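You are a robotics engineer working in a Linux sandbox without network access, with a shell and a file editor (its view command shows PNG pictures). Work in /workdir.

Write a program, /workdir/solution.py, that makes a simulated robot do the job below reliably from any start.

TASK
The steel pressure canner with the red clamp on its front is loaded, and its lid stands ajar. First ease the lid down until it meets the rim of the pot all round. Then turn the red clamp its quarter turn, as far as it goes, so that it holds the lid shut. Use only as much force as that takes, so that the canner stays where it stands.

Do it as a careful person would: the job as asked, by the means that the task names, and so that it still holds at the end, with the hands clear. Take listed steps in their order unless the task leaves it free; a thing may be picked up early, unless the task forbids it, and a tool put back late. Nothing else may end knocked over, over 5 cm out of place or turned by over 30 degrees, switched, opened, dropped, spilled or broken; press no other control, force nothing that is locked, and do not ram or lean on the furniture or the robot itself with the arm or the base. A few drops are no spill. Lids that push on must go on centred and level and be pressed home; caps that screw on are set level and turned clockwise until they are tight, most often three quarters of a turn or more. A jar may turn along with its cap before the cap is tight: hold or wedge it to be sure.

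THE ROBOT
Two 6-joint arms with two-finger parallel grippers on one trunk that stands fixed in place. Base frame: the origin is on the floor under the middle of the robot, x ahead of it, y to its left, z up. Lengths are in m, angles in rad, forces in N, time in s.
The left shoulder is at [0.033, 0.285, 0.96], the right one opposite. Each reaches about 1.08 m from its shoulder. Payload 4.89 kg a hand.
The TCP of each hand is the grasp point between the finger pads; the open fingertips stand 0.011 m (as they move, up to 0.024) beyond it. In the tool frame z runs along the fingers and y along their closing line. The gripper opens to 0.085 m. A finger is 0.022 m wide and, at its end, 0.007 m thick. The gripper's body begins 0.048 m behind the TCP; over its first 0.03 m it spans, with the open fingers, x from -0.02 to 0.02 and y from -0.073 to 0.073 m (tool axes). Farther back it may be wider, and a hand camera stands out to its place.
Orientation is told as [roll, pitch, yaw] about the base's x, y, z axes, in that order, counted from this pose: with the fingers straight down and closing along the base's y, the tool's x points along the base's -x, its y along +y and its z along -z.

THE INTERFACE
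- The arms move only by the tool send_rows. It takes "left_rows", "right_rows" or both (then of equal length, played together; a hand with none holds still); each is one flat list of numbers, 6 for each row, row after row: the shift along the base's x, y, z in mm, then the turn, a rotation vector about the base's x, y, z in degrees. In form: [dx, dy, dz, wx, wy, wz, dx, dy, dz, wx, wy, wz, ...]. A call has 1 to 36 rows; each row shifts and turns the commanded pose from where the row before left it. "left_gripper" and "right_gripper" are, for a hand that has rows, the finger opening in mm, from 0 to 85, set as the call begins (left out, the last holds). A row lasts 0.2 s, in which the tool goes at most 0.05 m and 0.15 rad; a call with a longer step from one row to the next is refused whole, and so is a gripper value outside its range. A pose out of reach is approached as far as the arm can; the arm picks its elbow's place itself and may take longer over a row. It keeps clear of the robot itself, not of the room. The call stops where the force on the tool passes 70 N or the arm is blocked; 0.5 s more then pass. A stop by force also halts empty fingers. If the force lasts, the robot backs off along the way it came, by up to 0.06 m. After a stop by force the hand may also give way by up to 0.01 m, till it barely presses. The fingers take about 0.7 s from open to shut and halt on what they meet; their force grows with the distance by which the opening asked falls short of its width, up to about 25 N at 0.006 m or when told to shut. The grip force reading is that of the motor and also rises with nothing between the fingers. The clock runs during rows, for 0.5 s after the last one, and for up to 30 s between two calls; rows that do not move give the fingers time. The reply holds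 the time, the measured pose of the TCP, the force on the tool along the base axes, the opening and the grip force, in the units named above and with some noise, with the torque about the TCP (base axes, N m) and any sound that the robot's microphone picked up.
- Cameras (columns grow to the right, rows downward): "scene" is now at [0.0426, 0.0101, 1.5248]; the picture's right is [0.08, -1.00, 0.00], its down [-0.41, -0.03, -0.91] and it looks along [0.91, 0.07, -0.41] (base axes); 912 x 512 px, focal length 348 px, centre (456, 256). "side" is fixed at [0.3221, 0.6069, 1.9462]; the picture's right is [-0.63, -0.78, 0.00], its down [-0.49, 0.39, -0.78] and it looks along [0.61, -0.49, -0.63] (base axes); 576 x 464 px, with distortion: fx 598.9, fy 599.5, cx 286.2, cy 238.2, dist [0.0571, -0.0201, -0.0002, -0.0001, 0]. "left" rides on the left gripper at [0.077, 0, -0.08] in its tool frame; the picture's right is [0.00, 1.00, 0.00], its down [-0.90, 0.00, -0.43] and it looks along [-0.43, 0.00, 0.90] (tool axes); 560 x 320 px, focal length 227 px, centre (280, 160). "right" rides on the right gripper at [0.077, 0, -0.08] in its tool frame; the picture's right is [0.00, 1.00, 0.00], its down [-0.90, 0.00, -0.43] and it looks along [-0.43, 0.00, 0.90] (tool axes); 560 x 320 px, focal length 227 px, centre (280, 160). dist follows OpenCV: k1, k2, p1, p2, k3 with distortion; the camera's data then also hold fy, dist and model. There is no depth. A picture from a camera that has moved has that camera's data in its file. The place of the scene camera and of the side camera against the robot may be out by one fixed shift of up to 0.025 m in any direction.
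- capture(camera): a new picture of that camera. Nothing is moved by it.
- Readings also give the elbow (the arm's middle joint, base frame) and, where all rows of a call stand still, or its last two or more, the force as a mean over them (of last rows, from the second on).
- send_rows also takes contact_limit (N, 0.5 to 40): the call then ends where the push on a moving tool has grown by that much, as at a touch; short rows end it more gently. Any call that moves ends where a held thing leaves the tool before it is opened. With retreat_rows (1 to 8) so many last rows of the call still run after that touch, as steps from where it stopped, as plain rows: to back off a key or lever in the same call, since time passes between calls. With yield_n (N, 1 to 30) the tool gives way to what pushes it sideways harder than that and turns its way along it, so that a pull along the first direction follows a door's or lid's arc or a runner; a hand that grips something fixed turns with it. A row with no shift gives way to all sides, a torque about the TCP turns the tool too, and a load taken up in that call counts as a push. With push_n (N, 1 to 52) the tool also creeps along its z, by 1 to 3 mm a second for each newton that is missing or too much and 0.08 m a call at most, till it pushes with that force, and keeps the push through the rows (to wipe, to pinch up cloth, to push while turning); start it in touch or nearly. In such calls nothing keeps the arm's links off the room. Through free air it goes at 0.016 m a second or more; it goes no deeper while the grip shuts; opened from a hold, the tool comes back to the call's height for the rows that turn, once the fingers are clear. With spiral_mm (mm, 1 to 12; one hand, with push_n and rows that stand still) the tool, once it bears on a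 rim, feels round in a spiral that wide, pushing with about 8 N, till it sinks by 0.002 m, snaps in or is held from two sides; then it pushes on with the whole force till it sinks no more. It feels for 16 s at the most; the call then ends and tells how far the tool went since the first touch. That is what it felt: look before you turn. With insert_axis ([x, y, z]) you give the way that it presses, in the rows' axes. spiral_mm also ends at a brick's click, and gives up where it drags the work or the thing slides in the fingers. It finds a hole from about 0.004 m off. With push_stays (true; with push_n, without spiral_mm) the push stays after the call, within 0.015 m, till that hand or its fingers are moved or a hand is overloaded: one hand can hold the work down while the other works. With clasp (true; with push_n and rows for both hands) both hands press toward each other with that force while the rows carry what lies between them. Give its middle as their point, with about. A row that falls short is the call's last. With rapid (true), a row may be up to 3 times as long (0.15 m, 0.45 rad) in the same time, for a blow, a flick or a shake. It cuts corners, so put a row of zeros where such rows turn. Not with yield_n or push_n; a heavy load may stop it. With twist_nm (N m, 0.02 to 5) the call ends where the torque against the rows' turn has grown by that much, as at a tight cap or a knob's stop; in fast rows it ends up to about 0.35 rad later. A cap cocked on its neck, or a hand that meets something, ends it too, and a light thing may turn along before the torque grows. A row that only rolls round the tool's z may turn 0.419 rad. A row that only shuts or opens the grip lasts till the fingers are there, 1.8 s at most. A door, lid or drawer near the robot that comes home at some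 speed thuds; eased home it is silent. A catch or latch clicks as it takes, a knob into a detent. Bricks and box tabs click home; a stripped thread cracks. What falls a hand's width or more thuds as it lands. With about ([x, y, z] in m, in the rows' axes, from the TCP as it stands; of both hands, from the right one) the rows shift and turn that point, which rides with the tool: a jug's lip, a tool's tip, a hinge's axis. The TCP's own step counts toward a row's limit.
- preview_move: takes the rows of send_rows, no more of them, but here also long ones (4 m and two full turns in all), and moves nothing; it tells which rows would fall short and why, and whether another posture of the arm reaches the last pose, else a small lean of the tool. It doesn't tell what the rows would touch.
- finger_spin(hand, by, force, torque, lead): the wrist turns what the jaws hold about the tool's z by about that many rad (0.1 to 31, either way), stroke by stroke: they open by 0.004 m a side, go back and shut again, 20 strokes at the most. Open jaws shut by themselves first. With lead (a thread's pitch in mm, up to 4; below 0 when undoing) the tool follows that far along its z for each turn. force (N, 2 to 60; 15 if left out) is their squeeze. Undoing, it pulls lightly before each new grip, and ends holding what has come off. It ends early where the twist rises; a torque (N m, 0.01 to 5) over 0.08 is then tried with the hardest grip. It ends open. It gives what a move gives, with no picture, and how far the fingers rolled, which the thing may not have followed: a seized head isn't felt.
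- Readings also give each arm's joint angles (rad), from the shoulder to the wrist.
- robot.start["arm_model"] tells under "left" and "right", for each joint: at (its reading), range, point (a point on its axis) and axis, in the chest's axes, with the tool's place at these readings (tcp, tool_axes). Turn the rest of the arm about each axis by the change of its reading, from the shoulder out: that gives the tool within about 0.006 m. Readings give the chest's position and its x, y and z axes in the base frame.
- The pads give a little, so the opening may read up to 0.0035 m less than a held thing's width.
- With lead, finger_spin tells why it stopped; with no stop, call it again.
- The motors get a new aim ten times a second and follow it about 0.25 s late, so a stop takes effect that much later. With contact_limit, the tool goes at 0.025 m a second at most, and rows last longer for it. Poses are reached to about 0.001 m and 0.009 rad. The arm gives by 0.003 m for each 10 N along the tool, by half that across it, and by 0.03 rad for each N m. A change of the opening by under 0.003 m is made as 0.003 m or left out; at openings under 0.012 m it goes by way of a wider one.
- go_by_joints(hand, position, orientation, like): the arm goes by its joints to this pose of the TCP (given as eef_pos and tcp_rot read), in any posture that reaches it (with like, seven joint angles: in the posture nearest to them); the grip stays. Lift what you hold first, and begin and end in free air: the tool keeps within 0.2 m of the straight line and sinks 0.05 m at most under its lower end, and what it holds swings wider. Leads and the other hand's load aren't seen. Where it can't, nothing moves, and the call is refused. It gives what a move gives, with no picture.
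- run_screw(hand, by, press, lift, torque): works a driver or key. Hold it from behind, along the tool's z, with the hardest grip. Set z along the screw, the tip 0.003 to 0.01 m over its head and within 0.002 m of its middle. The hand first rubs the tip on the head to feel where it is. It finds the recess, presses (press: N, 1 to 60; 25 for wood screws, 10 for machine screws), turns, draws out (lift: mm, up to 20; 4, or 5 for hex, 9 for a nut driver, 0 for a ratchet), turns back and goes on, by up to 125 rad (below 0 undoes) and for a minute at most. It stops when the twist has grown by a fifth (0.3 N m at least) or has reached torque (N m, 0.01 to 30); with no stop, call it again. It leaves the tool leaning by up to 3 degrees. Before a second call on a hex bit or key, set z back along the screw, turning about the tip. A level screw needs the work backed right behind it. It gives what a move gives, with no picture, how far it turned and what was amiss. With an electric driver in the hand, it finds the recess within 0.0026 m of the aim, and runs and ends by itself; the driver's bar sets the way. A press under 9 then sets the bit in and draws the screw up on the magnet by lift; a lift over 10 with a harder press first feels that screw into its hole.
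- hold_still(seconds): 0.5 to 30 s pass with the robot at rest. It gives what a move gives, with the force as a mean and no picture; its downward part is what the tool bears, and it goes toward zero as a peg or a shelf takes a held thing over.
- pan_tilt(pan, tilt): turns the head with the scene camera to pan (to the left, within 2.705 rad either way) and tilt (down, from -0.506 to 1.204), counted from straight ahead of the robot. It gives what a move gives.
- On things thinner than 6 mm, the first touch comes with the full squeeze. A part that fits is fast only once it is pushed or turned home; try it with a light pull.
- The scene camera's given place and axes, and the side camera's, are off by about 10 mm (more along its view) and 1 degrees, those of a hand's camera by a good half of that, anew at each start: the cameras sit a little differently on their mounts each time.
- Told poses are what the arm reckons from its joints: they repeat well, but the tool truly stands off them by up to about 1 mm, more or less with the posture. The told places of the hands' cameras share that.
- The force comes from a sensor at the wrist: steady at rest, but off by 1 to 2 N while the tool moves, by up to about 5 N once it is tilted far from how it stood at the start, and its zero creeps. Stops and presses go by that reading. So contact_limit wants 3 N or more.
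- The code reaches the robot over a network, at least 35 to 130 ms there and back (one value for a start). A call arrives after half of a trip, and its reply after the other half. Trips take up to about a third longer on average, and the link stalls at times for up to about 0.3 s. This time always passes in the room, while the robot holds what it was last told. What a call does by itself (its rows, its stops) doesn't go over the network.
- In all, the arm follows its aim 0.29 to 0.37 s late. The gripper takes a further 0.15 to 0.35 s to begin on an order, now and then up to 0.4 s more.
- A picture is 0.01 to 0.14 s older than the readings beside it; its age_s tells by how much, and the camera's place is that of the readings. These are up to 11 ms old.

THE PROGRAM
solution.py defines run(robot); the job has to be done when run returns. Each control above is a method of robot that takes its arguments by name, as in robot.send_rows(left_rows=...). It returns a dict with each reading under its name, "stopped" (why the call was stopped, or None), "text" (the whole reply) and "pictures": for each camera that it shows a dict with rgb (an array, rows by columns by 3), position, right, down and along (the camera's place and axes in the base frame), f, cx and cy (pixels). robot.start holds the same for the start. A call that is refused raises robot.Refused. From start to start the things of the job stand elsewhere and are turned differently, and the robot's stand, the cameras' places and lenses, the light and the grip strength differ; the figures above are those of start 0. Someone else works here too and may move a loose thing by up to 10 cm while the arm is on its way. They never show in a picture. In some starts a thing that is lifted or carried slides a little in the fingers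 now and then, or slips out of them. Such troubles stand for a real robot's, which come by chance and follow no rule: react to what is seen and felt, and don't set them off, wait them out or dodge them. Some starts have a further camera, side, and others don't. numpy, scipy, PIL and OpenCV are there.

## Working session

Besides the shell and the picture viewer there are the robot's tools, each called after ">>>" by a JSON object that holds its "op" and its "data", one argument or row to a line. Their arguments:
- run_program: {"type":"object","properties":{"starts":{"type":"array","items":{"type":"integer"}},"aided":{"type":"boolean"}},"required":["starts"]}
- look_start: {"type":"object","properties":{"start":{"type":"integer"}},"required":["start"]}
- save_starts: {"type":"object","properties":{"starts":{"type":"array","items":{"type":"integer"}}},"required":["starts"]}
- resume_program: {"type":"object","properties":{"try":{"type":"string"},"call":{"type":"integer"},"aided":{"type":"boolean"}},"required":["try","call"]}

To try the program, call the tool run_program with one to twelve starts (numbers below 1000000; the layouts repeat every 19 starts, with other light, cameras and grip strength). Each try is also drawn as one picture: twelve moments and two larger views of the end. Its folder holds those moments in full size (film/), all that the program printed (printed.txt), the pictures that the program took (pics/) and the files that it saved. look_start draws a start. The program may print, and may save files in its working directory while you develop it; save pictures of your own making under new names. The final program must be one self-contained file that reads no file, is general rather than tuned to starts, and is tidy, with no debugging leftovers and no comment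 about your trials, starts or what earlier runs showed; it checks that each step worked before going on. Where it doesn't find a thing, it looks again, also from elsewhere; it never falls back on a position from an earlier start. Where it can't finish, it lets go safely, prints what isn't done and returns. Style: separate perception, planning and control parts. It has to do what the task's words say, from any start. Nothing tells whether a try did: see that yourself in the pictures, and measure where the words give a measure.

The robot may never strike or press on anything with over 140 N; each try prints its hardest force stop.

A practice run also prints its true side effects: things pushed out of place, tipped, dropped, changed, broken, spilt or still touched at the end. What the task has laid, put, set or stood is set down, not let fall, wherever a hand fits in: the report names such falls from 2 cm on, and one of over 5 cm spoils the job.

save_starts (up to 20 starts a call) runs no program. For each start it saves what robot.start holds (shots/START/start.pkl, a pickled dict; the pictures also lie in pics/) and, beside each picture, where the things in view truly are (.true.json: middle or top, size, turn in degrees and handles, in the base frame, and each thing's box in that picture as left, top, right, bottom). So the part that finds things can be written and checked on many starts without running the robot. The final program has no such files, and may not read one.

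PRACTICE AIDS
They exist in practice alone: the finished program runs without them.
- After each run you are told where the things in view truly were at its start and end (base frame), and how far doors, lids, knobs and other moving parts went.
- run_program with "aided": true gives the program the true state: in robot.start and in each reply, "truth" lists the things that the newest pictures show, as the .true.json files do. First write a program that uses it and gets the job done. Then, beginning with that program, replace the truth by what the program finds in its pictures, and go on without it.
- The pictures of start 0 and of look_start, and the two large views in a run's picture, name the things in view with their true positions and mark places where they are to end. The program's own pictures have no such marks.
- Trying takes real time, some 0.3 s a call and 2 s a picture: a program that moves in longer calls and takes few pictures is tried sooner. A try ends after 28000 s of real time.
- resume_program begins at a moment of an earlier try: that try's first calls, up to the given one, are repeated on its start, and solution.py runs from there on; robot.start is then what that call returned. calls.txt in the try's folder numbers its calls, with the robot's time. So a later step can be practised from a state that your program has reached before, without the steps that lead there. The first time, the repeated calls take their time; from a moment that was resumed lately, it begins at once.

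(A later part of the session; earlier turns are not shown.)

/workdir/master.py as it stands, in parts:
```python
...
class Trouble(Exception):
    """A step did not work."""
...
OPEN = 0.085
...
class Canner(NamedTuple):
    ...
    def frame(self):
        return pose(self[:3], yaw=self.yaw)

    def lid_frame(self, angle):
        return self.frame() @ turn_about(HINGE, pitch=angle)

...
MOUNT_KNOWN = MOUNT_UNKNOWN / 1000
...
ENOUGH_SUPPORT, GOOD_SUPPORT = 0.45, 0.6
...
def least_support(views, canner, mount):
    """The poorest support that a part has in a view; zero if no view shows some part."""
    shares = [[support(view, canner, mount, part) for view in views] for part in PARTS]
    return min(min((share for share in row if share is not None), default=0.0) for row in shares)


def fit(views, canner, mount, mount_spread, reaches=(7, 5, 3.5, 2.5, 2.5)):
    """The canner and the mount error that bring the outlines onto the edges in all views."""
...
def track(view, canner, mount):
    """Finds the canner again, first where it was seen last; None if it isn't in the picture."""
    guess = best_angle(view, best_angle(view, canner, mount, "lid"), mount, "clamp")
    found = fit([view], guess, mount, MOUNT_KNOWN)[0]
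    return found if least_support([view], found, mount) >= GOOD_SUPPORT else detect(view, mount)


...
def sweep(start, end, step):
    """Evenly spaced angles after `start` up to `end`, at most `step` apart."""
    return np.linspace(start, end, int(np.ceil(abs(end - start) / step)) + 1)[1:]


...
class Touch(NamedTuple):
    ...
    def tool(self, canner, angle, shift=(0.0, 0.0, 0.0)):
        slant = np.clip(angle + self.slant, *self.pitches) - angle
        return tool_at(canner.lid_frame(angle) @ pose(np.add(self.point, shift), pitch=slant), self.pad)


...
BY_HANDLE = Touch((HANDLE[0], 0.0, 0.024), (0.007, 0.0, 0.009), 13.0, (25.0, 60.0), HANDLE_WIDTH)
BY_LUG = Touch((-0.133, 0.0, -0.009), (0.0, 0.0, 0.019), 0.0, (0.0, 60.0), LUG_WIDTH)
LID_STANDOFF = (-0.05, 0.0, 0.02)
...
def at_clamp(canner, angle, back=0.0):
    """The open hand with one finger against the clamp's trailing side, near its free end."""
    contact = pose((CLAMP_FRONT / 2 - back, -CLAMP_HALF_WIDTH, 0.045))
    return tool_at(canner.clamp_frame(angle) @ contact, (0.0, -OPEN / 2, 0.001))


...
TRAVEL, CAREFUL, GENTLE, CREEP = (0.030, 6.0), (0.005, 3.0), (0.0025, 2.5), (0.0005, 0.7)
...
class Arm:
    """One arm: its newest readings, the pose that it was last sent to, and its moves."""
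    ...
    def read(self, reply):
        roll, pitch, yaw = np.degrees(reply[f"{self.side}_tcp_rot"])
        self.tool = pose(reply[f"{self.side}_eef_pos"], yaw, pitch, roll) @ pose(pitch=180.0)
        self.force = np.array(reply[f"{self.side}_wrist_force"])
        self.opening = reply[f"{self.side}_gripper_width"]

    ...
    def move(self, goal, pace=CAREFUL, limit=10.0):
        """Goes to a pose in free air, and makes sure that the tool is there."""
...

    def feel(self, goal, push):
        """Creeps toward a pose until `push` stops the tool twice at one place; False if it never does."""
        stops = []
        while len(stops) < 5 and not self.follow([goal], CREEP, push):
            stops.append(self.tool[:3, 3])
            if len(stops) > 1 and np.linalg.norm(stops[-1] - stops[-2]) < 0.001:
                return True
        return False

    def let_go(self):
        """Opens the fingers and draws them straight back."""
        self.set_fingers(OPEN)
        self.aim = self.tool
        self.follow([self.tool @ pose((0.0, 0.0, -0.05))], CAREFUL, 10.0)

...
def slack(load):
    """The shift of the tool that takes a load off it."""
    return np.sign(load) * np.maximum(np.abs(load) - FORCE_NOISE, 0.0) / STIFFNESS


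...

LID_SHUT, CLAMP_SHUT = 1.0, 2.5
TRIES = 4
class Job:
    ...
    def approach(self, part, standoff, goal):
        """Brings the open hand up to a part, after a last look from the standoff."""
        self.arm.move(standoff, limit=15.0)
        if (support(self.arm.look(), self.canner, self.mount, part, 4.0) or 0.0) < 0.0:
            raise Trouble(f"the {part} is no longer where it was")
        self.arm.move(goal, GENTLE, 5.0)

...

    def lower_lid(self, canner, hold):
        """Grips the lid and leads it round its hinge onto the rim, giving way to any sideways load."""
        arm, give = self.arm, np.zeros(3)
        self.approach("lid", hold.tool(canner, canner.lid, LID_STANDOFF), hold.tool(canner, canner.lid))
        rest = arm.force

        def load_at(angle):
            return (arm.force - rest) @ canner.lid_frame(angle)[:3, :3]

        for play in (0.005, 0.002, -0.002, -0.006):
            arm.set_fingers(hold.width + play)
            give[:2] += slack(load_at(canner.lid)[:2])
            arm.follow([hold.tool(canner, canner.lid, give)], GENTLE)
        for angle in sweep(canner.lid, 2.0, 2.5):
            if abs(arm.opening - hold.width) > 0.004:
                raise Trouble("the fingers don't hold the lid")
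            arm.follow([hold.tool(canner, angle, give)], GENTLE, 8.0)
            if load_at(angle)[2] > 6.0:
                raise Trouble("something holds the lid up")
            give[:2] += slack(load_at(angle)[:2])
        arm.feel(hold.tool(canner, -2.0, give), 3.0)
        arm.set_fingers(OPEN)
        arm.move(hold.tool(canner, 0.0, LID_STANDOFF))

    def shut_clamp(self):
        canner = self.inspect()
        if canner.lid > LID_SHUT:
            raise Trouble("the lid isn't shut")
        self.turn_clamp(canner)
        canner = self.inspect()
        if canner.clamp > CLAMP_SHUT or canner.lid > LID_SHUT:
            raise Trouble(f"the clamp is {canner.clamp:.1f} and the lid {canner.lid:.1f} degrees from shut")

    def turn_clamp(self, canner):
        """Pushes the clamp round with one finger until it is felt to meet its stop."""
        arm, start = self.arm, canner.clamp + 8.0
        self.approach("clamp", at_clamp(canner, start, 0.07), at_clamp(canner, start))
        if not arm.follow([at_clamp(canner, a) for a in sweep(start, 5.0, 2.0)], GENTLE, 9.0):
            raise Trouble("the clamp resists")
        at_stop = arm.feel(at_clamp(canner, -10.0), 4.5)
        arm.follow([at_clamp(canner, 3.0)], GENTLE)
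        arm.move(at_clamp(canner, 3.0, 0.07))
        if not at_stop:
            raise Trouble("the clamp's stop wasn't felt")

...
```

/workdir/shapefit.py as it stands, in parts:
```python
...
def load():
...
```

View /workdir/tmp/m.png

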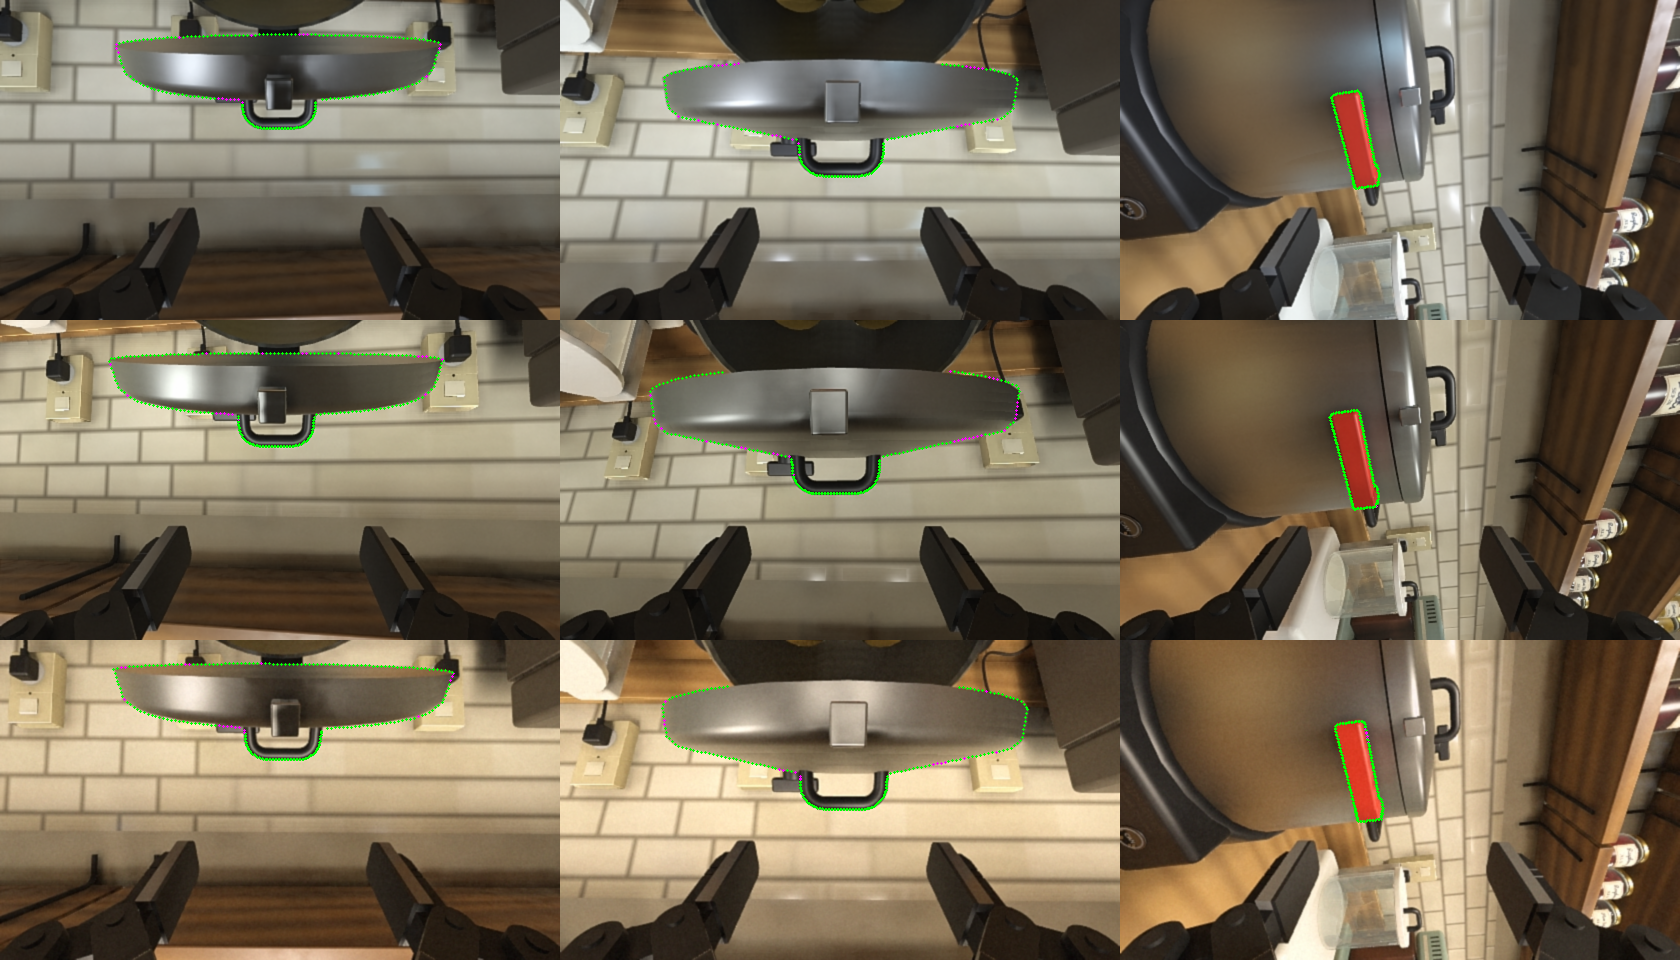

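```bash
cd /workdir && python - <<'EOF'
s=open('master.py').read()
s=s.replace("part, 4.0) or 0.0) < 0.0:","part, 4.0) or 0.0) < GOOD_SUPPORT:")
s=s.replace('''    return found if least_support([view], found, mount) >= GOOD_SUPPORT else detect(view, mount)
''','''    if least_support([view], found, mount) < GOOD_SUPPORT:
        found = detect(view, mount)
    return found and fit([view], found, mount, MOUNT_KNOWN)[0]
''')
a=s.index('    def feel(self'); b=s.index('    def let_go(self')
s=s[:a]+'''    def meets_stop(self, goal, pace, push):
        """Goes toward a pose until `push` stops the tool twice at one place; False if it never does."""
        stops = []
        while len(stops) < 6 and not self.follow([goal], pace, push):
            stops.append(self.tool[:3, 3])
            if len(stops) > 1 and np.linalg.norm(stops[-1] - stops[-2]) < 0.001:
                return True
        return False

'''+s[b:]
a=s.index('    def lower_lid(self'); b=s.index('    def shut_clamp(self')
s=s[:a]+'''    def lower_lid(self, canner, hold):
        """Grips the lid and leads it round its hinge onto the rim, giving way to any load off that arc."""
        arm, give = self.arm, np.zeros(3)
        self.approach("lid", hold.tool(canner, canner.lid, LID_STANDOFF), hold.tool(canner, canner.lid))
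        unloaded = arm.force

        def give_way(angle):
            give[:2] += slack((arm.force - unloaded) @ canner.lid_frame(angle)[:3, :2])

        for play in (0.005, 0.002, -0.002, -0.006):
            arm.set_fingers(hold.width + play)
            give_way(canner.lid)
            arm.follow([hold.tool(canner, canner.lid, give)], GENTLE)
        for angle in sweep(canner.lid, 2.0, 2.5):
            if abs(arm.opening - hold.width) > 0.004:
                raise Trouble("the fingers don't hold the lid")
            if arm.meets_stop(hold.tool(canner, angle, give), GENTLE, 8.0):
                raise Trouble("something holds the lid up")
            give_way(angle)
        if not arm.meets_stop(hold.tool(canner, -4.0, give), CREEP, 3.0):
            raise Trouble("the lid wasn't felt to meet the rim")
        arm.set_fingers(OPEN)
        arm.move(hold.tool(canner, 0.0, LID_STANDOFF))

'''+s[b:]
s=s.replace("arm.feel(at_clamp(canner, -10.0), 4.5)","arm.meets_stop(at_clamp(canner, -10.0), CREEP, 4.5)")
s=s.replace("LID_SHUT, CLAMP_SHUT = 1.0, 2.5","LID_SHUT, CLAMP_SHUT = 1.5, 2.5")
open('master.py','w').write(s)
EOF
cat > mkfault.py <<'EOF'
import pickle, sys
faults=dict(a.split(':') for a in sys.argv[1:])
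sig={tuple(pickle.load(open(f'shots/{i}/start.pkl','rb'))['pictures']['scene']['position']):f for i,f in faults.items()}
sig={tuple(round(float(x),4) for x in k):v for k,v in sig.items()}
code='''

_SIG = %r
_run2 = run
def run(robot):
    global choose_hold, detect
    p = np.array(robot.start['pictures']['scene']['position'])
    fault = _SIG[min(_SIG, key=lambda k: np.linalg.norm(p - k))]
    print('FAULT', fault)
    if fault == 'lug':
        choose_hold = lambda c, r: (BY_LUG, c.lid)
    if fault == 'h20':
        choose_hold = lambda c, r: (BY_HANDLE, 20.0 if c.lid > 21.5 else c.lid)
    if fault == 'blind':
        d = detect; n = [0]
        def detect(v, m):
            n[0] += 1; r = d(v, m)
            return None if n[0] <= 5 else r
    if fault == 'shift':
        done = set()
        def wrap(name, delta):
            f = getattr(Job, name)
            def g(self, canner, *a):
                if name not in done:
                    done.add(name); canner = self.canner = canner._replace(x=canner.x + delta[0], y=canner.y + delta[1])
                    print('INJECT', name, delta)
                return f(self, canner, *a)
            setattr(Job, name, g)
        wrap('tip_lid', (-0.03, 0.09)); wrap('lower_lid', (0.0, -0.03)); wrap('turn_clamp', (0.03, 0.04))
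        lk = Arm.look; n = [0]
        def look(self):
            v = lk(self); n[0] += 1
            if n[0] <= 2: v.frame[:3, 3] += (0.0, 0.02, 0.0); print('INJECT survey')
            return v
        Arm.look = look
    if fault == 'grip':
        sf = Arm.set_fingers; n = [0]
        def set_fingers(self, opening):
            sf(self, opening)
            if opening < 0.053 and not n[0]:
                n[0] = 1; self.opening = 0.052; print('INJECT empty grip')
        Arm.set_fingers = set_fingers
        sw = sweep; m = [0]
        def sweep2(a, b, c):
            if a > 80 and not m[0]:
                m[0] = 1; print('INJECT clamp stop')
                fo = Arm.follow
                def follow(self, path, pace, limit=None):
                    Arm.follow = fo; fo(self, path[:len(path) // 2], pace, limit); return False
                Arm.follow = follow
            return sw(a, b, c)
        globals()['sweep'] = sweep2
    import io, contextlib
    buf = io.StringIO()
    try:
        with contextlib.redirect_stdout(buf): _run2(robot)
    finally:
        open('trace.txt', 'w').write(buf.getvalue())
        print('\\n'.join(l for l in buf.getvalue().split('\\n') if l.startswith(('Trouble', 'Done', 'Not done', 'INJECT')) or 'thud' in l))
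''' % sig
open('solution.py','w').write(open('master.py').read()+open('shim.py').read()+code)
EOF
python mkfault.py 4:lug 5:h20 6:blind 7:shift 8:grip; python -c "import solution"
```

```text
(no output)
```

>>> {"op": "run_program", "data": {
  "starts": [4,5,6,7,8],
  "aided": true
}}

```text
start 4: the program ran to its end; ended at 186 s after 67 calls; force stops 0; side effects: none; picture: runs/008_start4/film.png
truly, at the start (base frame, m): pressure canner lid middle [1.001, 0.14, 1.27], turned to 35.0 degrees (shut 0.0, open 100.0); canner lid clamp middle [0.839, 0.114, 1.145], turned to 90.0 degrees (shut 0.0, open 90.0); pressure canner middle [0.976, 0.14, 1.053], turned -90.0 degrees; apple chips jar middle [0.71, -0.24, 0.971], turned -90.0 degrees; morels jar middle [0.71, -0.35, 0.971], turned -90.0 degrees; stand mixer dial middle [0.849, -0.55, 1.179], turned to 0.0 degrees (shut 0.0, open 180.0); jar vacuum sealer seal button middle [0.86, -0.255, 0.958], slid to -0.0 (shut 0.0, open 0.002)
truly, at the end (base frame, m): pressure canner lid middle [0.979, 0.14, 1.188], turned to -0.0 degrees (shut 0.0, open 100.0); canner lid clamp middle [0.839, 0.14, 1.171], turned to 0.0 degrees (shut 0.0, open 90.0); pressure canner middle [0.976, 0.14, 1.053], turned -90.0 degrees; apple chips jar middle [0.71, -0.24, 0.971], turned -90.0 degrees; morels jar middle [0.71, -0.35, 0.971], turned -90.0 degrees; pressure canner can button middle [0.83, 0.09, 0.962], slid to -0.0 (shut 0.0, open 0.002); canner steam valve middle [1.01, 0.09, 1.224], turned to 0.0 degrees (shut 0.0, open 90.0); apple ring middle [0.71, 0.28, 0.918], turned 180.0 degrees; salsa jar middle [0.98, 0.098, 1.062], turned -180.0 degrees; wax beans jar middle [0.98, 0.182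, 1.062], turned -180.0 degrees; stand mixer dial middle [0.849, -0.55, 1.179], turned to 0.0 degrees (shut 0.0, open 180.0); apple ring middle [0.71, 0.355, 0.918], turned 180.0 degrees; jar vacuum sealer seal button middle [0.86, -0.255, 0.958], slid to -0.0 (shut 0.0, open 0.002)
truly, parts that move: pressure canner lid turns from 0 (shut) to 100 (open) degrees: 35 at the start, -0 to 35 on the way, -0 at the end; canner lid clamp turns from 0 (shut) to 90 (open) degrees: 90 at the start, -0 to 90 on the way, 0 at the end; stand mixer dial turns from 0 (shut) to 180 (open) degrees: 0 at the start, 0 to 0 on the way, 0 at the end; jar vacuum sealer seal button slides from 0 (shut) to 2 (open) mm: -0 at the start, -0 to -0 on the way, -0 at the end; pressure canner can button slides from 0 (shut) to 2 (open) mm: -0 at the start, -0 to -0 on the way, -0 at the end; canner steam valve turns from 0 (shut) to 90 (open) degrees: 0 at the start, 0 to 0 on the way, 0 at the end; jar vacuum sealer lid turns from 0 (shut) to 100 (open) degrees: -0 at the start, -0 to -0 on the way, -0 at the end; dehydrator dial turns from 0 (shut) to 180 (open) degrees: 0 at the start, 0 to 0 on the way, 0 at the end
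FAULT lug
Done: the lid is -0.3 and the clamp -0.3 degrees from shut.

start 5: the program ran to its end; ended at 206 s after 71 calls; force stops 0; side effects: none; picture: runs/008_start5/film.png
truly, at the start (base frame, m): pressure canner lid middle [1.001, 0.14, 1.27], turned to 35.0 degrees (shut 0.0, open 100.0); canner lid clamp middle [0.839, 0.114, 1.145], turned to 90.0 degrees (shut 0.0, open 90.0); pressure canner middle [0.976, 0.14, 1.053], turned -90.0 degrees; apple chips jar middle [0.71, -0.24, 0.971], turned -90.0 degrees; morels jar middle [0.71, -0.35, 0.971], turned -90.0 degrees; apple ring middle [0.71, 0.28, 0.918], turned 180.0 degrees; apple ring middle [0.71, 0.355, 0.918], turned 180.0 degrees; apple ring middle [0.71, 0.43, 0.918], turned 180.0 degrees; dehydrator dial middle [0.789, 0.59, 1.21], turned to 0.0 degrees (shut 0.0, open 180.0); stand mixer dial middle [0.849, -0.55, 1.179], turned to 0.0 degrees (shut 0.0, open 180.0); jar vacuum sealer seal button middle [0.86, -0.255, 0.958], slid to -0.0 (shut 0.0, open 0.002)
truly, at the end (base frame, m): pressure canner lid middle [0.979, 0.14, 1.188], turned to -0.0 degrees (shut 0.0, open 100.0); canner lid clamp middle [0.839, 0.14, 1.171], turned to -0.0 degrees (shut 0.0, open 90.0); pressure canner middle [0.976, 0.14, 1.053], turned -90.0 degrees; apple chips jar middle [0.71, -0.24, 0.971], turned -90.0 degrees; morels jar middle [0.71, -0.35, 0.971], turned -90.0 degrees; pressure canner can button middle [0.83, 0.09, 0.962], slid to -0.0 (shut 0.0, open 0.002); canner steam valve middle [1.01, 0.09, 1.224], turned to 0.0 degrees (shut 0.0, open 90.0); apple ring middle [0.71, 0.28, 0.918], turned 180.0 degrees; wax beans jar middle [0.98, 0.182, 1.062], turned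 180.0 degrees; salsa jar middle [0.98, 0.098, 1.062], turned 180.0 degrees; stand mixer dial middle [0.849, -0.55, 1.179], turned to 0.0 degrees (shut 0.0, open 180.0); apple ring middle [0.71, 0.355, 0.918], turned 180.0 degrees; jar vacuum sealer seal button middle [0.86, -0.255, 0.958], slid to -0.0 (shut 0.0, open 0.002)
truly, parts that move: pressure canner lid turns from 0 (shut) to 100 (open) degrees: 35 at the start, -0 to 35 on the way, -0 at the end; canner lid clamp turns from 0 (shut) to 90 (open) degrees: 90 at the start, -0 to 90 on the way, -0 at the end; dehydrator dial turns from 0 (shut) to 180 (open) degrees: 0 at the start, 0 to 0 on the way, 0 at the end; stand mixer dial turns from 0 (shut) to 180 (open) degrees: 0 at the start, 0 to 0 on the way, 0 at the end; jar vacuum sealer seal button slides from 0 (shut) to 2 (open) mm: -0 at the start, -0 to -0 on the way, -0 at the end; pressure canner can button slides from 0 (shut) to 2 (open) mm: -0 at the start, -0 to -0 on the way, -0 at the end; canner steam valve turns from 0 (shut) to 90 (open) degrees: 0 at the start, 0 to 0 on the way, 0 at the end; jar vacuum sealer lid turns from 0 (shut) to 100 (open) degrees: -0 at the start, -0 to -0 on the way, -0 at the end
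FAULT h20
Done: the lid is 0.2 and the clamp -0.1 degrees from shut.

start 6: the program ran to its end; ended at 224 s after 80 calls; force stops 0; side effects: none; picture: runs/008_start6/film.png
truly, at the start (base frame, m): pressure canner lid middle [1.001, 0.14, 1.27], turned to 35.0 degrees (shut 0.0, open 100.0); canner lid clamp middle [0.839, 0.114, 1.145], turned to 90.0 degrees (shut 0.0, open 90.0); pressure canner middle [0.976, 0.14, 1.053], turned -90.0 degrees; apple chips jar middle [0.71, -0.24, 0.971], turned -90.0 degrees; morels jar middle [0.71, -0.35, 0.971], turned -90.0 degrees; stand mixer dial middle [0.849, -0.55, 1.179], turned to 0.0 degrees (shut 0.0, open 180.0); jar vacuum sealer seal button middle [0.86, -0.255, 0.958], slid to -0.0 (shut 0.0, open 0.002)
truly, at the end (base frame, m): pressure canner lid middle [0.979, 0.14, 1.188], turned to -0.0 degrees (shut 0.0, open 100.0); canner lid clamp middle [0.839, 0.14, 1.171], turned to -0.0 degrees (shut 0.0, open 90.0); pressure canner middle [0.976, 0.14, 1.053], turned -90.0 degrees; pressure canner can button middle [0.83, 0.09, 0.962], slid to -0.0 (shut 0.0, open 0.002); apple chips jar middle [0.71, -0.24, 0.971], turned -90.0 degrees; canner steam valve middle [1.01, 0.09, 1.224], turned to 0.0 degrees (shut 0.0, open 90.0); morels jar middle [0.71, -0.35, 0.971], turned -90.0 degrees; apple ring middle [0.71, 0.28, 0.918], turned 180.0 degrees; salsa jar middle [0.98, 0.098, 1.062], turned 180.0 degrees; wax beans jar middle [0.98, 0.182, 1.062], turned 180.0 degrees; apple ring middle [0.71, 0.355, 0.918], turned 180.0 degrees
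truly, parts that move: pressure canner lid turns from 0 (shut) to 100 (open) degrees: 35 at the start, -0 to 35 on the way, -0 at the end; canner lid clamp turns from 0 (shut) to 90 (open) degrees: 90 at the start, -0 to 90 on the way, -0 at the end; stand mixer dial turns from 0 (shut) to 180 (open) degrees: 0 at the start, 0 to 0 on the way, 0 at the end; jar vacuum sealer seal button slides from 0 (shut) to 2 (open) mm: -0 at the start, -0 to -0 on the way, -0 at the end; pressure canner can button slides from 0 (shut) to 2 (open) mm: -0 at the start, -0 to -0 on the way, -0 at the end; canner steam valve turns from 0 (shut) to 90 (open) degrees: 0 at the start, 0 to 0 on the way, 0 at the end; jar vacuum sealer lid turns from 0 (shut) to 100 (open) degrees: -0 at the start, -0 to -0 on the way, -0 at the end; canning tool top drawer slides from 0 (shut) to 404 (open) mm: 0 at the start, 0 to 0 on the way, 0 at the end
FAULT blind
Done: the lid is 0.2 and the clamp -0.2 degrees from shut.

start 7: the program ran to its end; ended at 429 s after 148 calls; force stops 0; side effects: none; picture: runs/008_start7/film.png
truly, at the start (base frame, m): pressure canner lid middle [1.001, 0.14, 1.27], turned to 35.0 degrees (shut 0.0, open 100.0); canner lid clamp middle [0.839, 0.114, 1.145], turned to 90.0 degrees (shut 0.0, open 90.0); pressure canner middle [0.976, 0.14, 1.053], turned -90.0 degrees; apple chips jar middle [0.71, -0.24, 0.971], turned -90.0 degrees; morels jar middle [0.71, -0.35, 0.971], turned -90.0 degrees; apple ring middle [0.71, 0.28, 0.918], turned 180.0 degrees; apple ring middle [0.71, 0.355, 0.918], turned 180.0 degrees; apple ring middle [0.71, 0.43, 0.918], turned 180.0 degrees; dehydrator dial middle [0.789, 0.59, 1.21], turned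 to 0.0 degrees (shut 0.0, open 180.0); stand mixer dial middle [0.849, -0.55, 1.179], turned to 0.0 degrees (shut 0.0, open 180.0); jar vacuum sealer seal button middle [0.86, -0.255, 0.958], slid to -0.0 (shut 0.0, open 0.002)
truly, at the end (base frame, m): pressure canner lid middle [0.979, 0.14, 1.188], turned to -0.0 degrees (shut 0.0, open 100.0); canner lid clamp middle [0.839, 0.14, 1.171], turned to 0.0 degrees (shut 0.0, open 90.0); pressure canner middle [0.976, 0.14, 1.053], turned -90.0 degrees; apple chips jar middle [0.71, -0.24, 0.971], turned -90.0 degrees; morels jar middle [0.71, -0.35, 0.971], turned -90.0 degrees; pressure canner can button middle [0.83, 0.09, 0.962], slid to -0.0 (shut 0.0, open 0.002); canner steam valve middle [1.01, 0.09, 1.224], turned to 0.0 degrees (shut 0.0, open 90.0); apple ring middle [0.71, 0.28, 0.918], turned 180.0 degrees; wax beans jar middle [0.98, 0.182, 1.062], turned 180.0 degrees; salsa jar middle [0.98, 0.098, 1.062], turned 180.0 degrees; stand mixer dial middle [0.849, -0.55, 1.179], turned to 0.0 degrees (shut 0.0, open 180.0); apple ring middle [0.71, 0.355, 0.918], turned 180.0 degrees; jar vacuum sealer seal button middle [0.86, -0.255, 0.958], slid to -0.0 (shut 0.0, open 0.002)
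truly, parts that move: pressure canner lid turns from 0 (shut) to 100 (open) degrees: 35 at the start, -0 to 35 on the way, -0 at the end; canner lid clamp turns from 0 (shut) to 90 (open) degrees: 90 at the start, -0 to 90 on the way, 0 at the end; dehydrator dial turns from 0 (shut) to 180 (open) degrees: 0 at the start, 0 to 0 on the way, 0 at the end; stand mixer dial turns from 0 (shut) to 180 (open) degrees: 0 at the start, 0 to 0 on the way, 0 at the end; jar vacuum sealer seal button slides from 0 (shut) to 2 (open) mm: -0 at the start, -0 to -0 on the way, -0 at the end; pressure canner can button slides from 0 (shut) to 2 (open) mm: -0 at the start, -0 to -0 on the way, -0 at the end; canner steam valve turns from 0 (shut) to 90 (open) degrees: 0 at the start, 0 to 0 on the way, 0 at the end; jar vacuum sealer lid turns from 0 (shut) to 100 (open) degrees: -0 at the start, -0 to -0 on the way, -0 at the end
FAULT shift
INJECT survey
INJECT survey
Trouble: the pictures of the canner don't agree.
INJECT tip_lid (-0.03, 0.09)
Trouble: the lid is no longer where it was.
INJECT lower_lid (0.0, -0.03)
Trouble: the lid is no longer where it was.
INJECT turn_clamp (0.03, 0.04)
Trouble: the clamp is no longer where it was.
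Trouble: the hand met something on its way.
Trouble: the hand met something on its way.
Done: the lid is 0.0 and the clamp -0.1 degrees from shut.

start 8: the program ran to its end; ended at 211 s after 73 calls; force stops 0; side effects: none; picture: runs/008_start8/film.png
truly, at the start (base frame, m): pressure canner lid middle [1.001, 0.14, 1.27], turned to 35.0 degrees (shut 0.0, open 100.0); canner lid clamp middle [0.839, 0.114, 1.145], turned to 90.0 degrees (shut 0.0, open 90.0); pressure canner middle [0.976, 0.14, 1.053], turned -90.0 degrees; apple chips jar middle [0.71, -0.24, 0.971], turned -90.0 degrees; morels jar middle [0.71, -0.35, 0.971], turned -90.0 degrees; stand mixer dial middle [0.849, -0.55, 1.179], turned to 0.0 degrees (shut 0.0, open 180.0); jar vacuum sealer seal button middle [0.86, -0.255, 0.958], slid to -0.0 (shut 0.0, open 0.002)
truly, at the end (base frame, m): pressure canner lid middle [0.979, 0.14, 1.188], turned to -0.0 degrees (shut 0.0, open 100.0); canner lid clamp middle [0.839, 0.14, 1.171], turned to -0.0 degrees (shut 0.0, open 90.0); pressure canner middle [0.976, 0.14, 1.053], turned -90.0 degrees; apple chips jar middle [0.71, -0.24, 0.971], turned -90.0 degrees; morels jar middle [0.71, -0.35, 0.971], turned -90.0 degrees; pressure canner can button middle [0.83, 0.09, 0.962], slid to -0.0 (shut 0.0, open 0.002); canner steam valve middle [1.01, 0.09, 1.224], turned to 0.0 degrees (shut 0.0, open 90.0); apple ring middle [0.71, 0.28, 0.918], turned 180.0 degrees; wax beans jar middle [0.98, 0.182, 1.062], turned 180.0 degrees; salsa jar middle [0.98, 0.098, 1.062], turned 180.0 degrees; stand mixer dial middle [0.849, -0.55, 1.179], turned to 0.0 degrees (shut 0.0, open 180.0); apple ring middle [0.71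, 0.355, 0.918], turned 180.0 degrees; jar vacuum sealer seal button middle [0.86, -0.255, 0.958], slid to -0.0 (shut 0.0, open 0.002)
truly, parts that move: pressure canner lid turns from 0 (shut) to 100 (open) degrees: 35 at the start, -0 to 35 on the way, -0 at the end; canner lid clamp turns from 0 (shut) to 90 (open) degrees: 90 at the start, -0 to 90 on the way, -0 at the end; stand mixer dial turns from 0 (shut) to 180 (open) degrees: 0 at the start, 0 to 0 on the way, 0 at the end; jar vacuum sealer seal button slides from 0 (shut) to 2 (open) mm: -0 at the start, -0 to -0 on the way, -0 at the end; pressure canner can button slides from 0 (shut) to 2 (open) mm: -0 at the start, -0 to -0 on the way, -0 at the end; canner steam valve turns from 0 (shut) to 90 (open) degrees: 0 at the start, 0 to 0 on the way, 0 at the end; jar vacuum sealer lid turns from 0 (shut) to 100 (open) degrees: -0 at the start, -0 to -0 on the way, -0 at the end; dehydrator dial turns from 0 (shut) to 180 (open) degrees: 0 at the start, 0 to 0 on the way, 0 at the end
FAULT grip
INJECT empty grip
INJECT clamp stop
Done: the lid is -0.6 and the clamp -0.3 degrees from shut.
```

```bash
cd /workdir; sed 's/stopped in row/STOP/; s/(left hand): the force.*//; s/follow<//' runs/008_start7/trace.txt | sed -n '/INJECT turn_clamp/,$p' | cut -c1-170 | head -40; echo; sed 's/stopped in row/STOP/; s/(left hand): the force.*//; s/follow<//' runs/008_start4/trace.txt | grep -E 'lower_lid|standoff' | sed 's/<shut_lid//; s/, 90.0, \[/ [/' | awk '{$2="";$3=""; print}' | sed 's/\[0\.[0-9]*, 0\.[0-9]*, 1\.[0-9]*\] F/F/' | cut -c1-130; grep -E 'detect|overviews' runs/008_start6/trace.txt | cut -c1-150
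```

```text
INJECT turn_clamp (0.03, 0.04)
move<approach 273.0 36  [0.7874, 0.1319, 1.1795] F [-4.2, -2.1, -2.2] w 0.0848 0.1 el 1.621 [-0.0, 90.0, [0.976, 0.14, 1.053]]  
move<approach 274.7 5  [0.7918, 0.1311, 1.1718] F [-4.2, -2.4, -1.4] w 0.0848 0.2 el 1.621 [-0.0, 90.0, [0.976, 0.14, 1.053]]  
move<approach 276.2 4  [0.7941, 0.132, 1.172] F [-4.2, -2.2, -1.8] w 0.0848 0.0 el 1.618 [-0.0, 90.0, [0.976, 0.14, 1.053]]  
  ## standoff clamp 0.01856930879164799
Trouble: the clamp is no longer where it was.
set_fingers<let_go 278.2 6 85.0 [0.7941, 0.132, 1.1719] F [-4.3, -2.7, -1.7] w 0.0848 0.1 el 1.618 [-0.0, 90.0, [0.976, 0.14, 1.053]]  
let_go 281.6 13  [0.7439, 0.1326, 1.1717] F [-4.0, -2.0, -1.7] w 0.0848 0.1 el 1.759 [-0.0, 90.0, [0.976, 0.14, 1.053]]  
move<inspect 289.6 36  [0.7407, 0.1789, 1.2971] F [-1.9, -2.7, -1.8] w 0.0848 0.0 el 1.466 [-0.0, 90.0, [0.976, 0.14, 1.053]]  
move<inspect 291.3 5  [0.7406, 0.1812, 1.305] F [-1.8, -1.9, -1.8] w 0.0848 0.1 el 1.44 [-0.0, 90.0, [0.976, 0.14, 1.053]]  
move<inspect 292.8 4  [0.7391, 0.1819, 1.3049] F [-1.8, -2.2, -1.5] w 0.0848 0.0 el 1.45 [-0.0, 90.0, [0.976, 0.14, 1.053]]  
  ## detect [0.9804, 0.1409, 1.1961, 0.1945, 0.3204, 90.2574] 0.7s
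  ## track [0.979, 0.1412, 1.1946, 0.166, -0.059, 90.289] 0.8s
move<inspect 298.8 22  [0.7201, 0.1404, 1.3843] F [-1.3, -1.6, -1.6] w 0.0848 0.1 el 1.047 [-0.0, 90.0, [0.976, 0.14, 1.053]]  
  ## track [0.9789, 0.1415, 1.195, -0.0452, -0.3281, 89.8775] 0.2s
move<approach 306.9 36  [0.7524, 0.1036, 1.2291] F [-3.4, -2.0, -2.1] w 0.0848 0.0 el 1.566 [-0.0, 90.0, [0.976, 0.14, 1.053]]  
move<approach 310.7 15  [0.7655, 0.0903, 1.1731] F [-3.7, -2.0, -1.2] w 0.0848 0.0 el 1.62 [-0.0, 90.0, [0.976, 0.14, 1.053]]  
move<approach 312.2 4  [0.7632, 0.0927, 1.1721] F [-4.4, -2.3, -1.6] w 0.0848 0.1 el 1.632 [-0.0, 90.0, [0.976, 0.14, 1.053]]  
  ## standoff clamp 0.9395627414594535
move<approach 319.4 32  [0.8334, 0.0925, 1.1719] F [-5.0, -1.9, -1.9] w 0.0848 0.1 el 1.422 [-0.0, 90.0, [0.976, 0.14, 1.053]]  
turn_clamp<g 327.3 36  [0.833, 0.145, 1.2008] F [-2.8, -5.3, -4.2] w 0.0851 1.2 el 1.496 [-0.0, 31.8, [0.976, 0.14, 1.053]]  
turn_clamp<g 331.4 17  [0.8328, 0.1711, 1.193] F [-3.4, -5.5, -3.3] w 0.0851 0.9 el 1.543 [-0.0, 3.0, [0.976, 0.14, 1.053]]  
meets_stop<turn_clamp 334.5 33  [0.8332, 0.1738, 1.1907] F [-4.0, -3.8, -2.8] w 0.0851 0.6 el 1.548 [-0.0, -0.0, [0.976, 0.14, 1.053]]  STOP 13 
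meets_stop<turn_clamp 336.0 26  [0.8331, 0.1734, 1.1903] F [-4.4, -3.1, -2.5] w 0.0851 0.7 el 1.55 [-0.0, -0.0, [0.976, 0.14, 1.053]]  STOP 5 
turn_clamp<g 337.9 6  [0.8338, 0.1731, 1.1926] F [-3.9, -3.0, -2.1] w 0.0851 0.6 el 1.543 [-0.0, -0.0, [0.976, 0.14, 1.053]]  
move<turn_clamp 339.4 18  [0.8225, 0.1733, 1.1918] F [-5.6, -2.6, -1.8] w 0.0851 1.1 el 1.58 [-0.0, -0.0, [0.976, 0.14, 1.053]]  STOP 5 
Trouble: the hand met something on its way.
set_fingers<let_go 341.4 6 85.0 [0.8226, 0.1733, 1.1917] F [-5.1, -2.8, -2.1] w 0.0851 1.0 el 1.58 [-0.0, -0.0, [0.976, 0.14, 1.053]]  
let_go 344.9 14  [0.7729, 0.1737, 1.1922] F [-3.5, -2.4, -1.6] w 0.0848 0.1 el 1.728 [-0.0, -0.0, [0.976, 0.14, 1.053]]  
move<inspect 351.6 30  [0.708, 0.1414, 1.3053] F [-1.5, -1.4, -1.1] w 0.0848 0.0 el 1.473 [-0.0, -0.0, [0.976, 0.14, 1.053]]  
  ## track [0.9785, 0.141, 1.1952, -0.0603, -0.034, -0.0069] 0.2s
move<approach 358.4 29  [0.7628, 0.1676, 1.1937] F [-4.2, -2.2, -1.6] w 0.0848 0.2 el 1.745 [-0.0, -0.0, [0.976, 0.14, 1.053]]  
  ## standoff clamp 0.9211485980768442
move<approach 365.3 31  [0.833, 0.1677, 1.194] F [-4.5, -1.9, -2.3] w 0.0848 0.0 el 1.536 [-0.0, -0.0, [0.976, 0.14, 1.053]]  
turn_clamp<g 367.1 5  [0.8327, 0.1696, 1.1919] F [-4.3, -2.2, -2.1] w 0.0848 0.1 el 1.541 [-0.0, -0.0, [0.976, 0.14, 1.053]]  
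meets_stop<turn_clamp 370.8 33  [0.8334, 0.1737, 1.1879] F [-3.6, -5.8, -2.8] w 0.0851 1.6 el 1.55 [-0.0, -0.0, [0.976, 0.14, 1.053]]  STOP 16 
meets_stop<turn_clamp 372.0 22  [0.833, 0.173, 1.1884] F [-3.9, -2.9, -2.6] w 0.0851 1.2 el 1.55 [-0.0, -0.0, [0.976, 0.14, 1.053]]  STOP 3 
turn_clamp<g 373.9 6  [0.833, 0.1732, 1.1928] F [-4.5, -2.1, -1.5] w 0.0851 0.1 el 1.543 [-0.0, -0.0, [0.976, 0.14, 1.053]]  
move<turn_clamp 375.0 17  [0.832, 0.1734, 1.1924] F [-5.6, -3.4, -2.6] w 0.0851 1.0 el 1.548 [-0.0, -0.0, [0.976, 0.14, 1.053]]  STOP 3 
Trouble: the hand met something on its way.

##   0.7984925384307185
set_fingers<lower_lid   17.0 F [4.1, 1.0, 0.8] w 0.0167 0.0 el 0.77 [35.0 [0.976, 0.14, 1.053]]
lower_lid   F [3.7, 1.1, 0.6] w 0.0167 0.2 el 0.77 [35.0 [0.976, 0.14, 1.053]]
set_fingers<lower_lid   14.0 F [3.2, 2.9, 0.5] w 0.0143 0.9 el 0.77 [34.9 [0.976, 0.14, 1.053]]
lower_lid   F [3.2, 3.0, 0.4] w 0.0143 1.4 el 0.77 [34.9 [0.977, 0.14, 1.053]]
set_fingers<lower_lid   10.0 F [3.2, 6.9, 1.5] w 0.0121 17.6 el 0.771 [34.8 [0.977, 0.14, 1.053]]
lower_lid   F [1.7, 4.4, 1.4] w 0.0121 17.7 el 0.77 [34.8 [0.977, 0.14, 1.053]]
set_fingers<lower_lid   6.0 F [1.7, 5.1, 1.3] w 0.0121 26.7 el 0.77 [34.7 [0.977, 0.14, 1.053]]
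lower_lid   F [2.4, 4.7, 1.7] w 0.0121 26.3 el 0.773 [34.7 [0.977, 0.14, 1.053]]
meets_stop<lower_lid   F [6.8, 2.7, 0.5] w 0.0121 26.7 el 0.883 [32.6 [0.977, 0.14, 1.053]]
meets_stop<lower_lid   F [5.9, 3.9, 0.4] w 0.0121 26.6 el 0.984 [30.2 [0.977, 0.14, 1.053]]
meets_stop<lower_lid   F [5.5, 4.0, 0.7] w 0.0121 26.1 el 1.07 [27.8 [0.977, 0.14, 1.053]]
meets_stop<lower_lid   F [6.8, 2.7, 0.8] w 0.0121 26.4 el 1.141 [25.5 [0.976, 0.14, 1.053]]
meets_stop<lower_lid   F [4.1, 4.0, 0.9] w 0.0121 26.5 el 1.21 [23.2 [0.976, 0.14, 1.053]]
meets_stop<lower_lid   F [4.8, 3.1, 0.8] w 0.0121 25.6 el 1.267 [20.9 [0.976, 0.14, 1.053]]
meets_stop<lower_lid   F [5.2, 3.3, 0.1] w 0.0121 26.2 el 1.318 [18.7 [0.976, 0.14, 1.053]]
meets_stop<lower_lid   F [5.0, 3.7, 1.1] w 0.0121 26.4 el 1.365 [16.3 [0.976, 0.14, 1.053]]
meets_stop<lower_lid   F [3.7, 4.7, 0.8] w 0.0121 26.4 el 1.403 [14.0 [0.976, 0.14, 1.053]]
meets_stop<lower_lid   F [3.5, 2.2, 1.2] w 0.0121 26.0 el 1.438 [11.7 [0.976, 0.14, 1.053]]
meets_stop<lower_lid   F [3.9, 2.1, 1.9] w 0.0121 26.0 el 1.468 [9.2 [0.976, 0.14, 1.053]]
meets_stop<lower_lid   F [4.5, 3.1, 1.4] w 0.0121 26.5 el 1.489 [6.8 [0.976, 0.14, 1.053]]
meets_stop<lower_lid   F [5.1, 3.8, 1.9] w 0.0121 26.2 el 1.504 [4.5 [0.976, 0.14, 1.053]]
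meets_stop<lower_lid   F [4.6, 2.8, 1.5] w 0.0121 26.4 el 1.513 [2.1 [0.976, 0.14, 1.053]]
meets_stop<lower_lid   F [5.6, 2.5, 2.3] w 0.0121 26.1 el 1.52 [-0.0 [0.976, 0.14, 1.053]] STOP 25
meets_stop<lower_lid   F [5.1, 3.1, 2.5] w 0.0121 26.8 el 1.52 [-0.0 [0.976, 0.14, 1.053]] STOP 5
set_fingers<lower_lid   85.0 F [5.4, 3.2, 1.9] w 0.0853 0.1 el 1.52 [-0.0 [0.976, 0.14, 1.053]]
move<lower_lid   F [6.3, 2.8, 1.3] w 0.0853 0.1 el 1.646 [-0.0 [0.976, 0.14, 1.053]]
##   0.9746002144626981
  ## detect [0.9612, 0.1224, 1.194, 0.5158, 35.0305, 88.4422] 0.8s
overviews<search<survey 2.4 0  [0.3224, 0.2156, 1.5021] F [-0.1, 0.1, 0.0] w 0.0851 0.0 el 0.255 [35.0, 90.0, [0.976, 0.14, 1.053]]  
  ## detect [0.9643, 0.1189, 1.1959, 0.398, 34.8755, 88.8298] 0.8s
overviews<search<survey 5.2 0  [0.3224, 0.2156, 1.5021] F [-0.2, -0.1, 0.1] w 0.0851 0.2 el 0.255 [35.0, 90.0, [0.976, 0.14, 1.053]]  
  ## detect [0.9564, 0.1283, 1.1958, 0.1391, 34.9293, 88.923] 0.8s
overviews<search<survey 7.6 0  [0.3224, 0.2156, 1.5021] F [0.3, 0.3, -0.2] w 0.0851 0.1 el 0.255 [35.0, 90.0, [0.976, 0.14, 1.053]]  
  ## detect [0.9598, 0.1231, 1.1922, 0.2367, 35.1092, 89.5973] 0.7s
set_fingers<overviews<search 10.4 6 85.0 [0.3224, 0.2156, 1.5021] F [0.2, -0.1, -0.1] w 0.0851 0.0 el 0.255 [35.0, 90.0, [0.976, 0.14, 1.053]]  
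follow<move<overviews 13.7 13  [0.5008, 0.2498, 1.3005] F [0.0, 3.7, 1.2] w 0.0851 0.0 el 2.009 [35.0, 90.0, [0.976, 0.14, 1.053]]  
  ## detect [0.9752, 0.1391, 1.2018, -0.5367, 35.2285, 89.1863] 0.4s
set_fingers<overviews<search 16.2 0  [0.5009, 0.2498, 1.3005] F [0.3, 3.7, 1.2] w 0.0851 0.0 el 2.009 [35.0, 90.0, [0.976, 0.14, 1.053]]  
follow<move<overviews 19.5 0  [0.5003, 0.2497, 1.3002] F [0.4, 3.6, 0.8] w 0.0851 0.1 el 2.009 [35.0, 90.0, [0.976, 0.14, 1.053]]  
  ## detect [0.9695, 0.1407, 1.1953, 0.2526, 34.8866, 88.5261] 0.4s
  ## detect [0.974, 0.1389, 1.205, -0.6125, 34.8182, 90.2899] 0.8s
  ## detect [0.9714, 0.1402, 1.1975, -0.8796, 34.862, 90.0974] 0.4s
  ## detect [0.9733, 0.1377, 1.2045, 0.0236, 35.0378, 90.2226] 0.4s
  ## detect [0.9772, 0.1403, 1.2049, -0.5155, 35.1064, 89.6864] 0.4s
```

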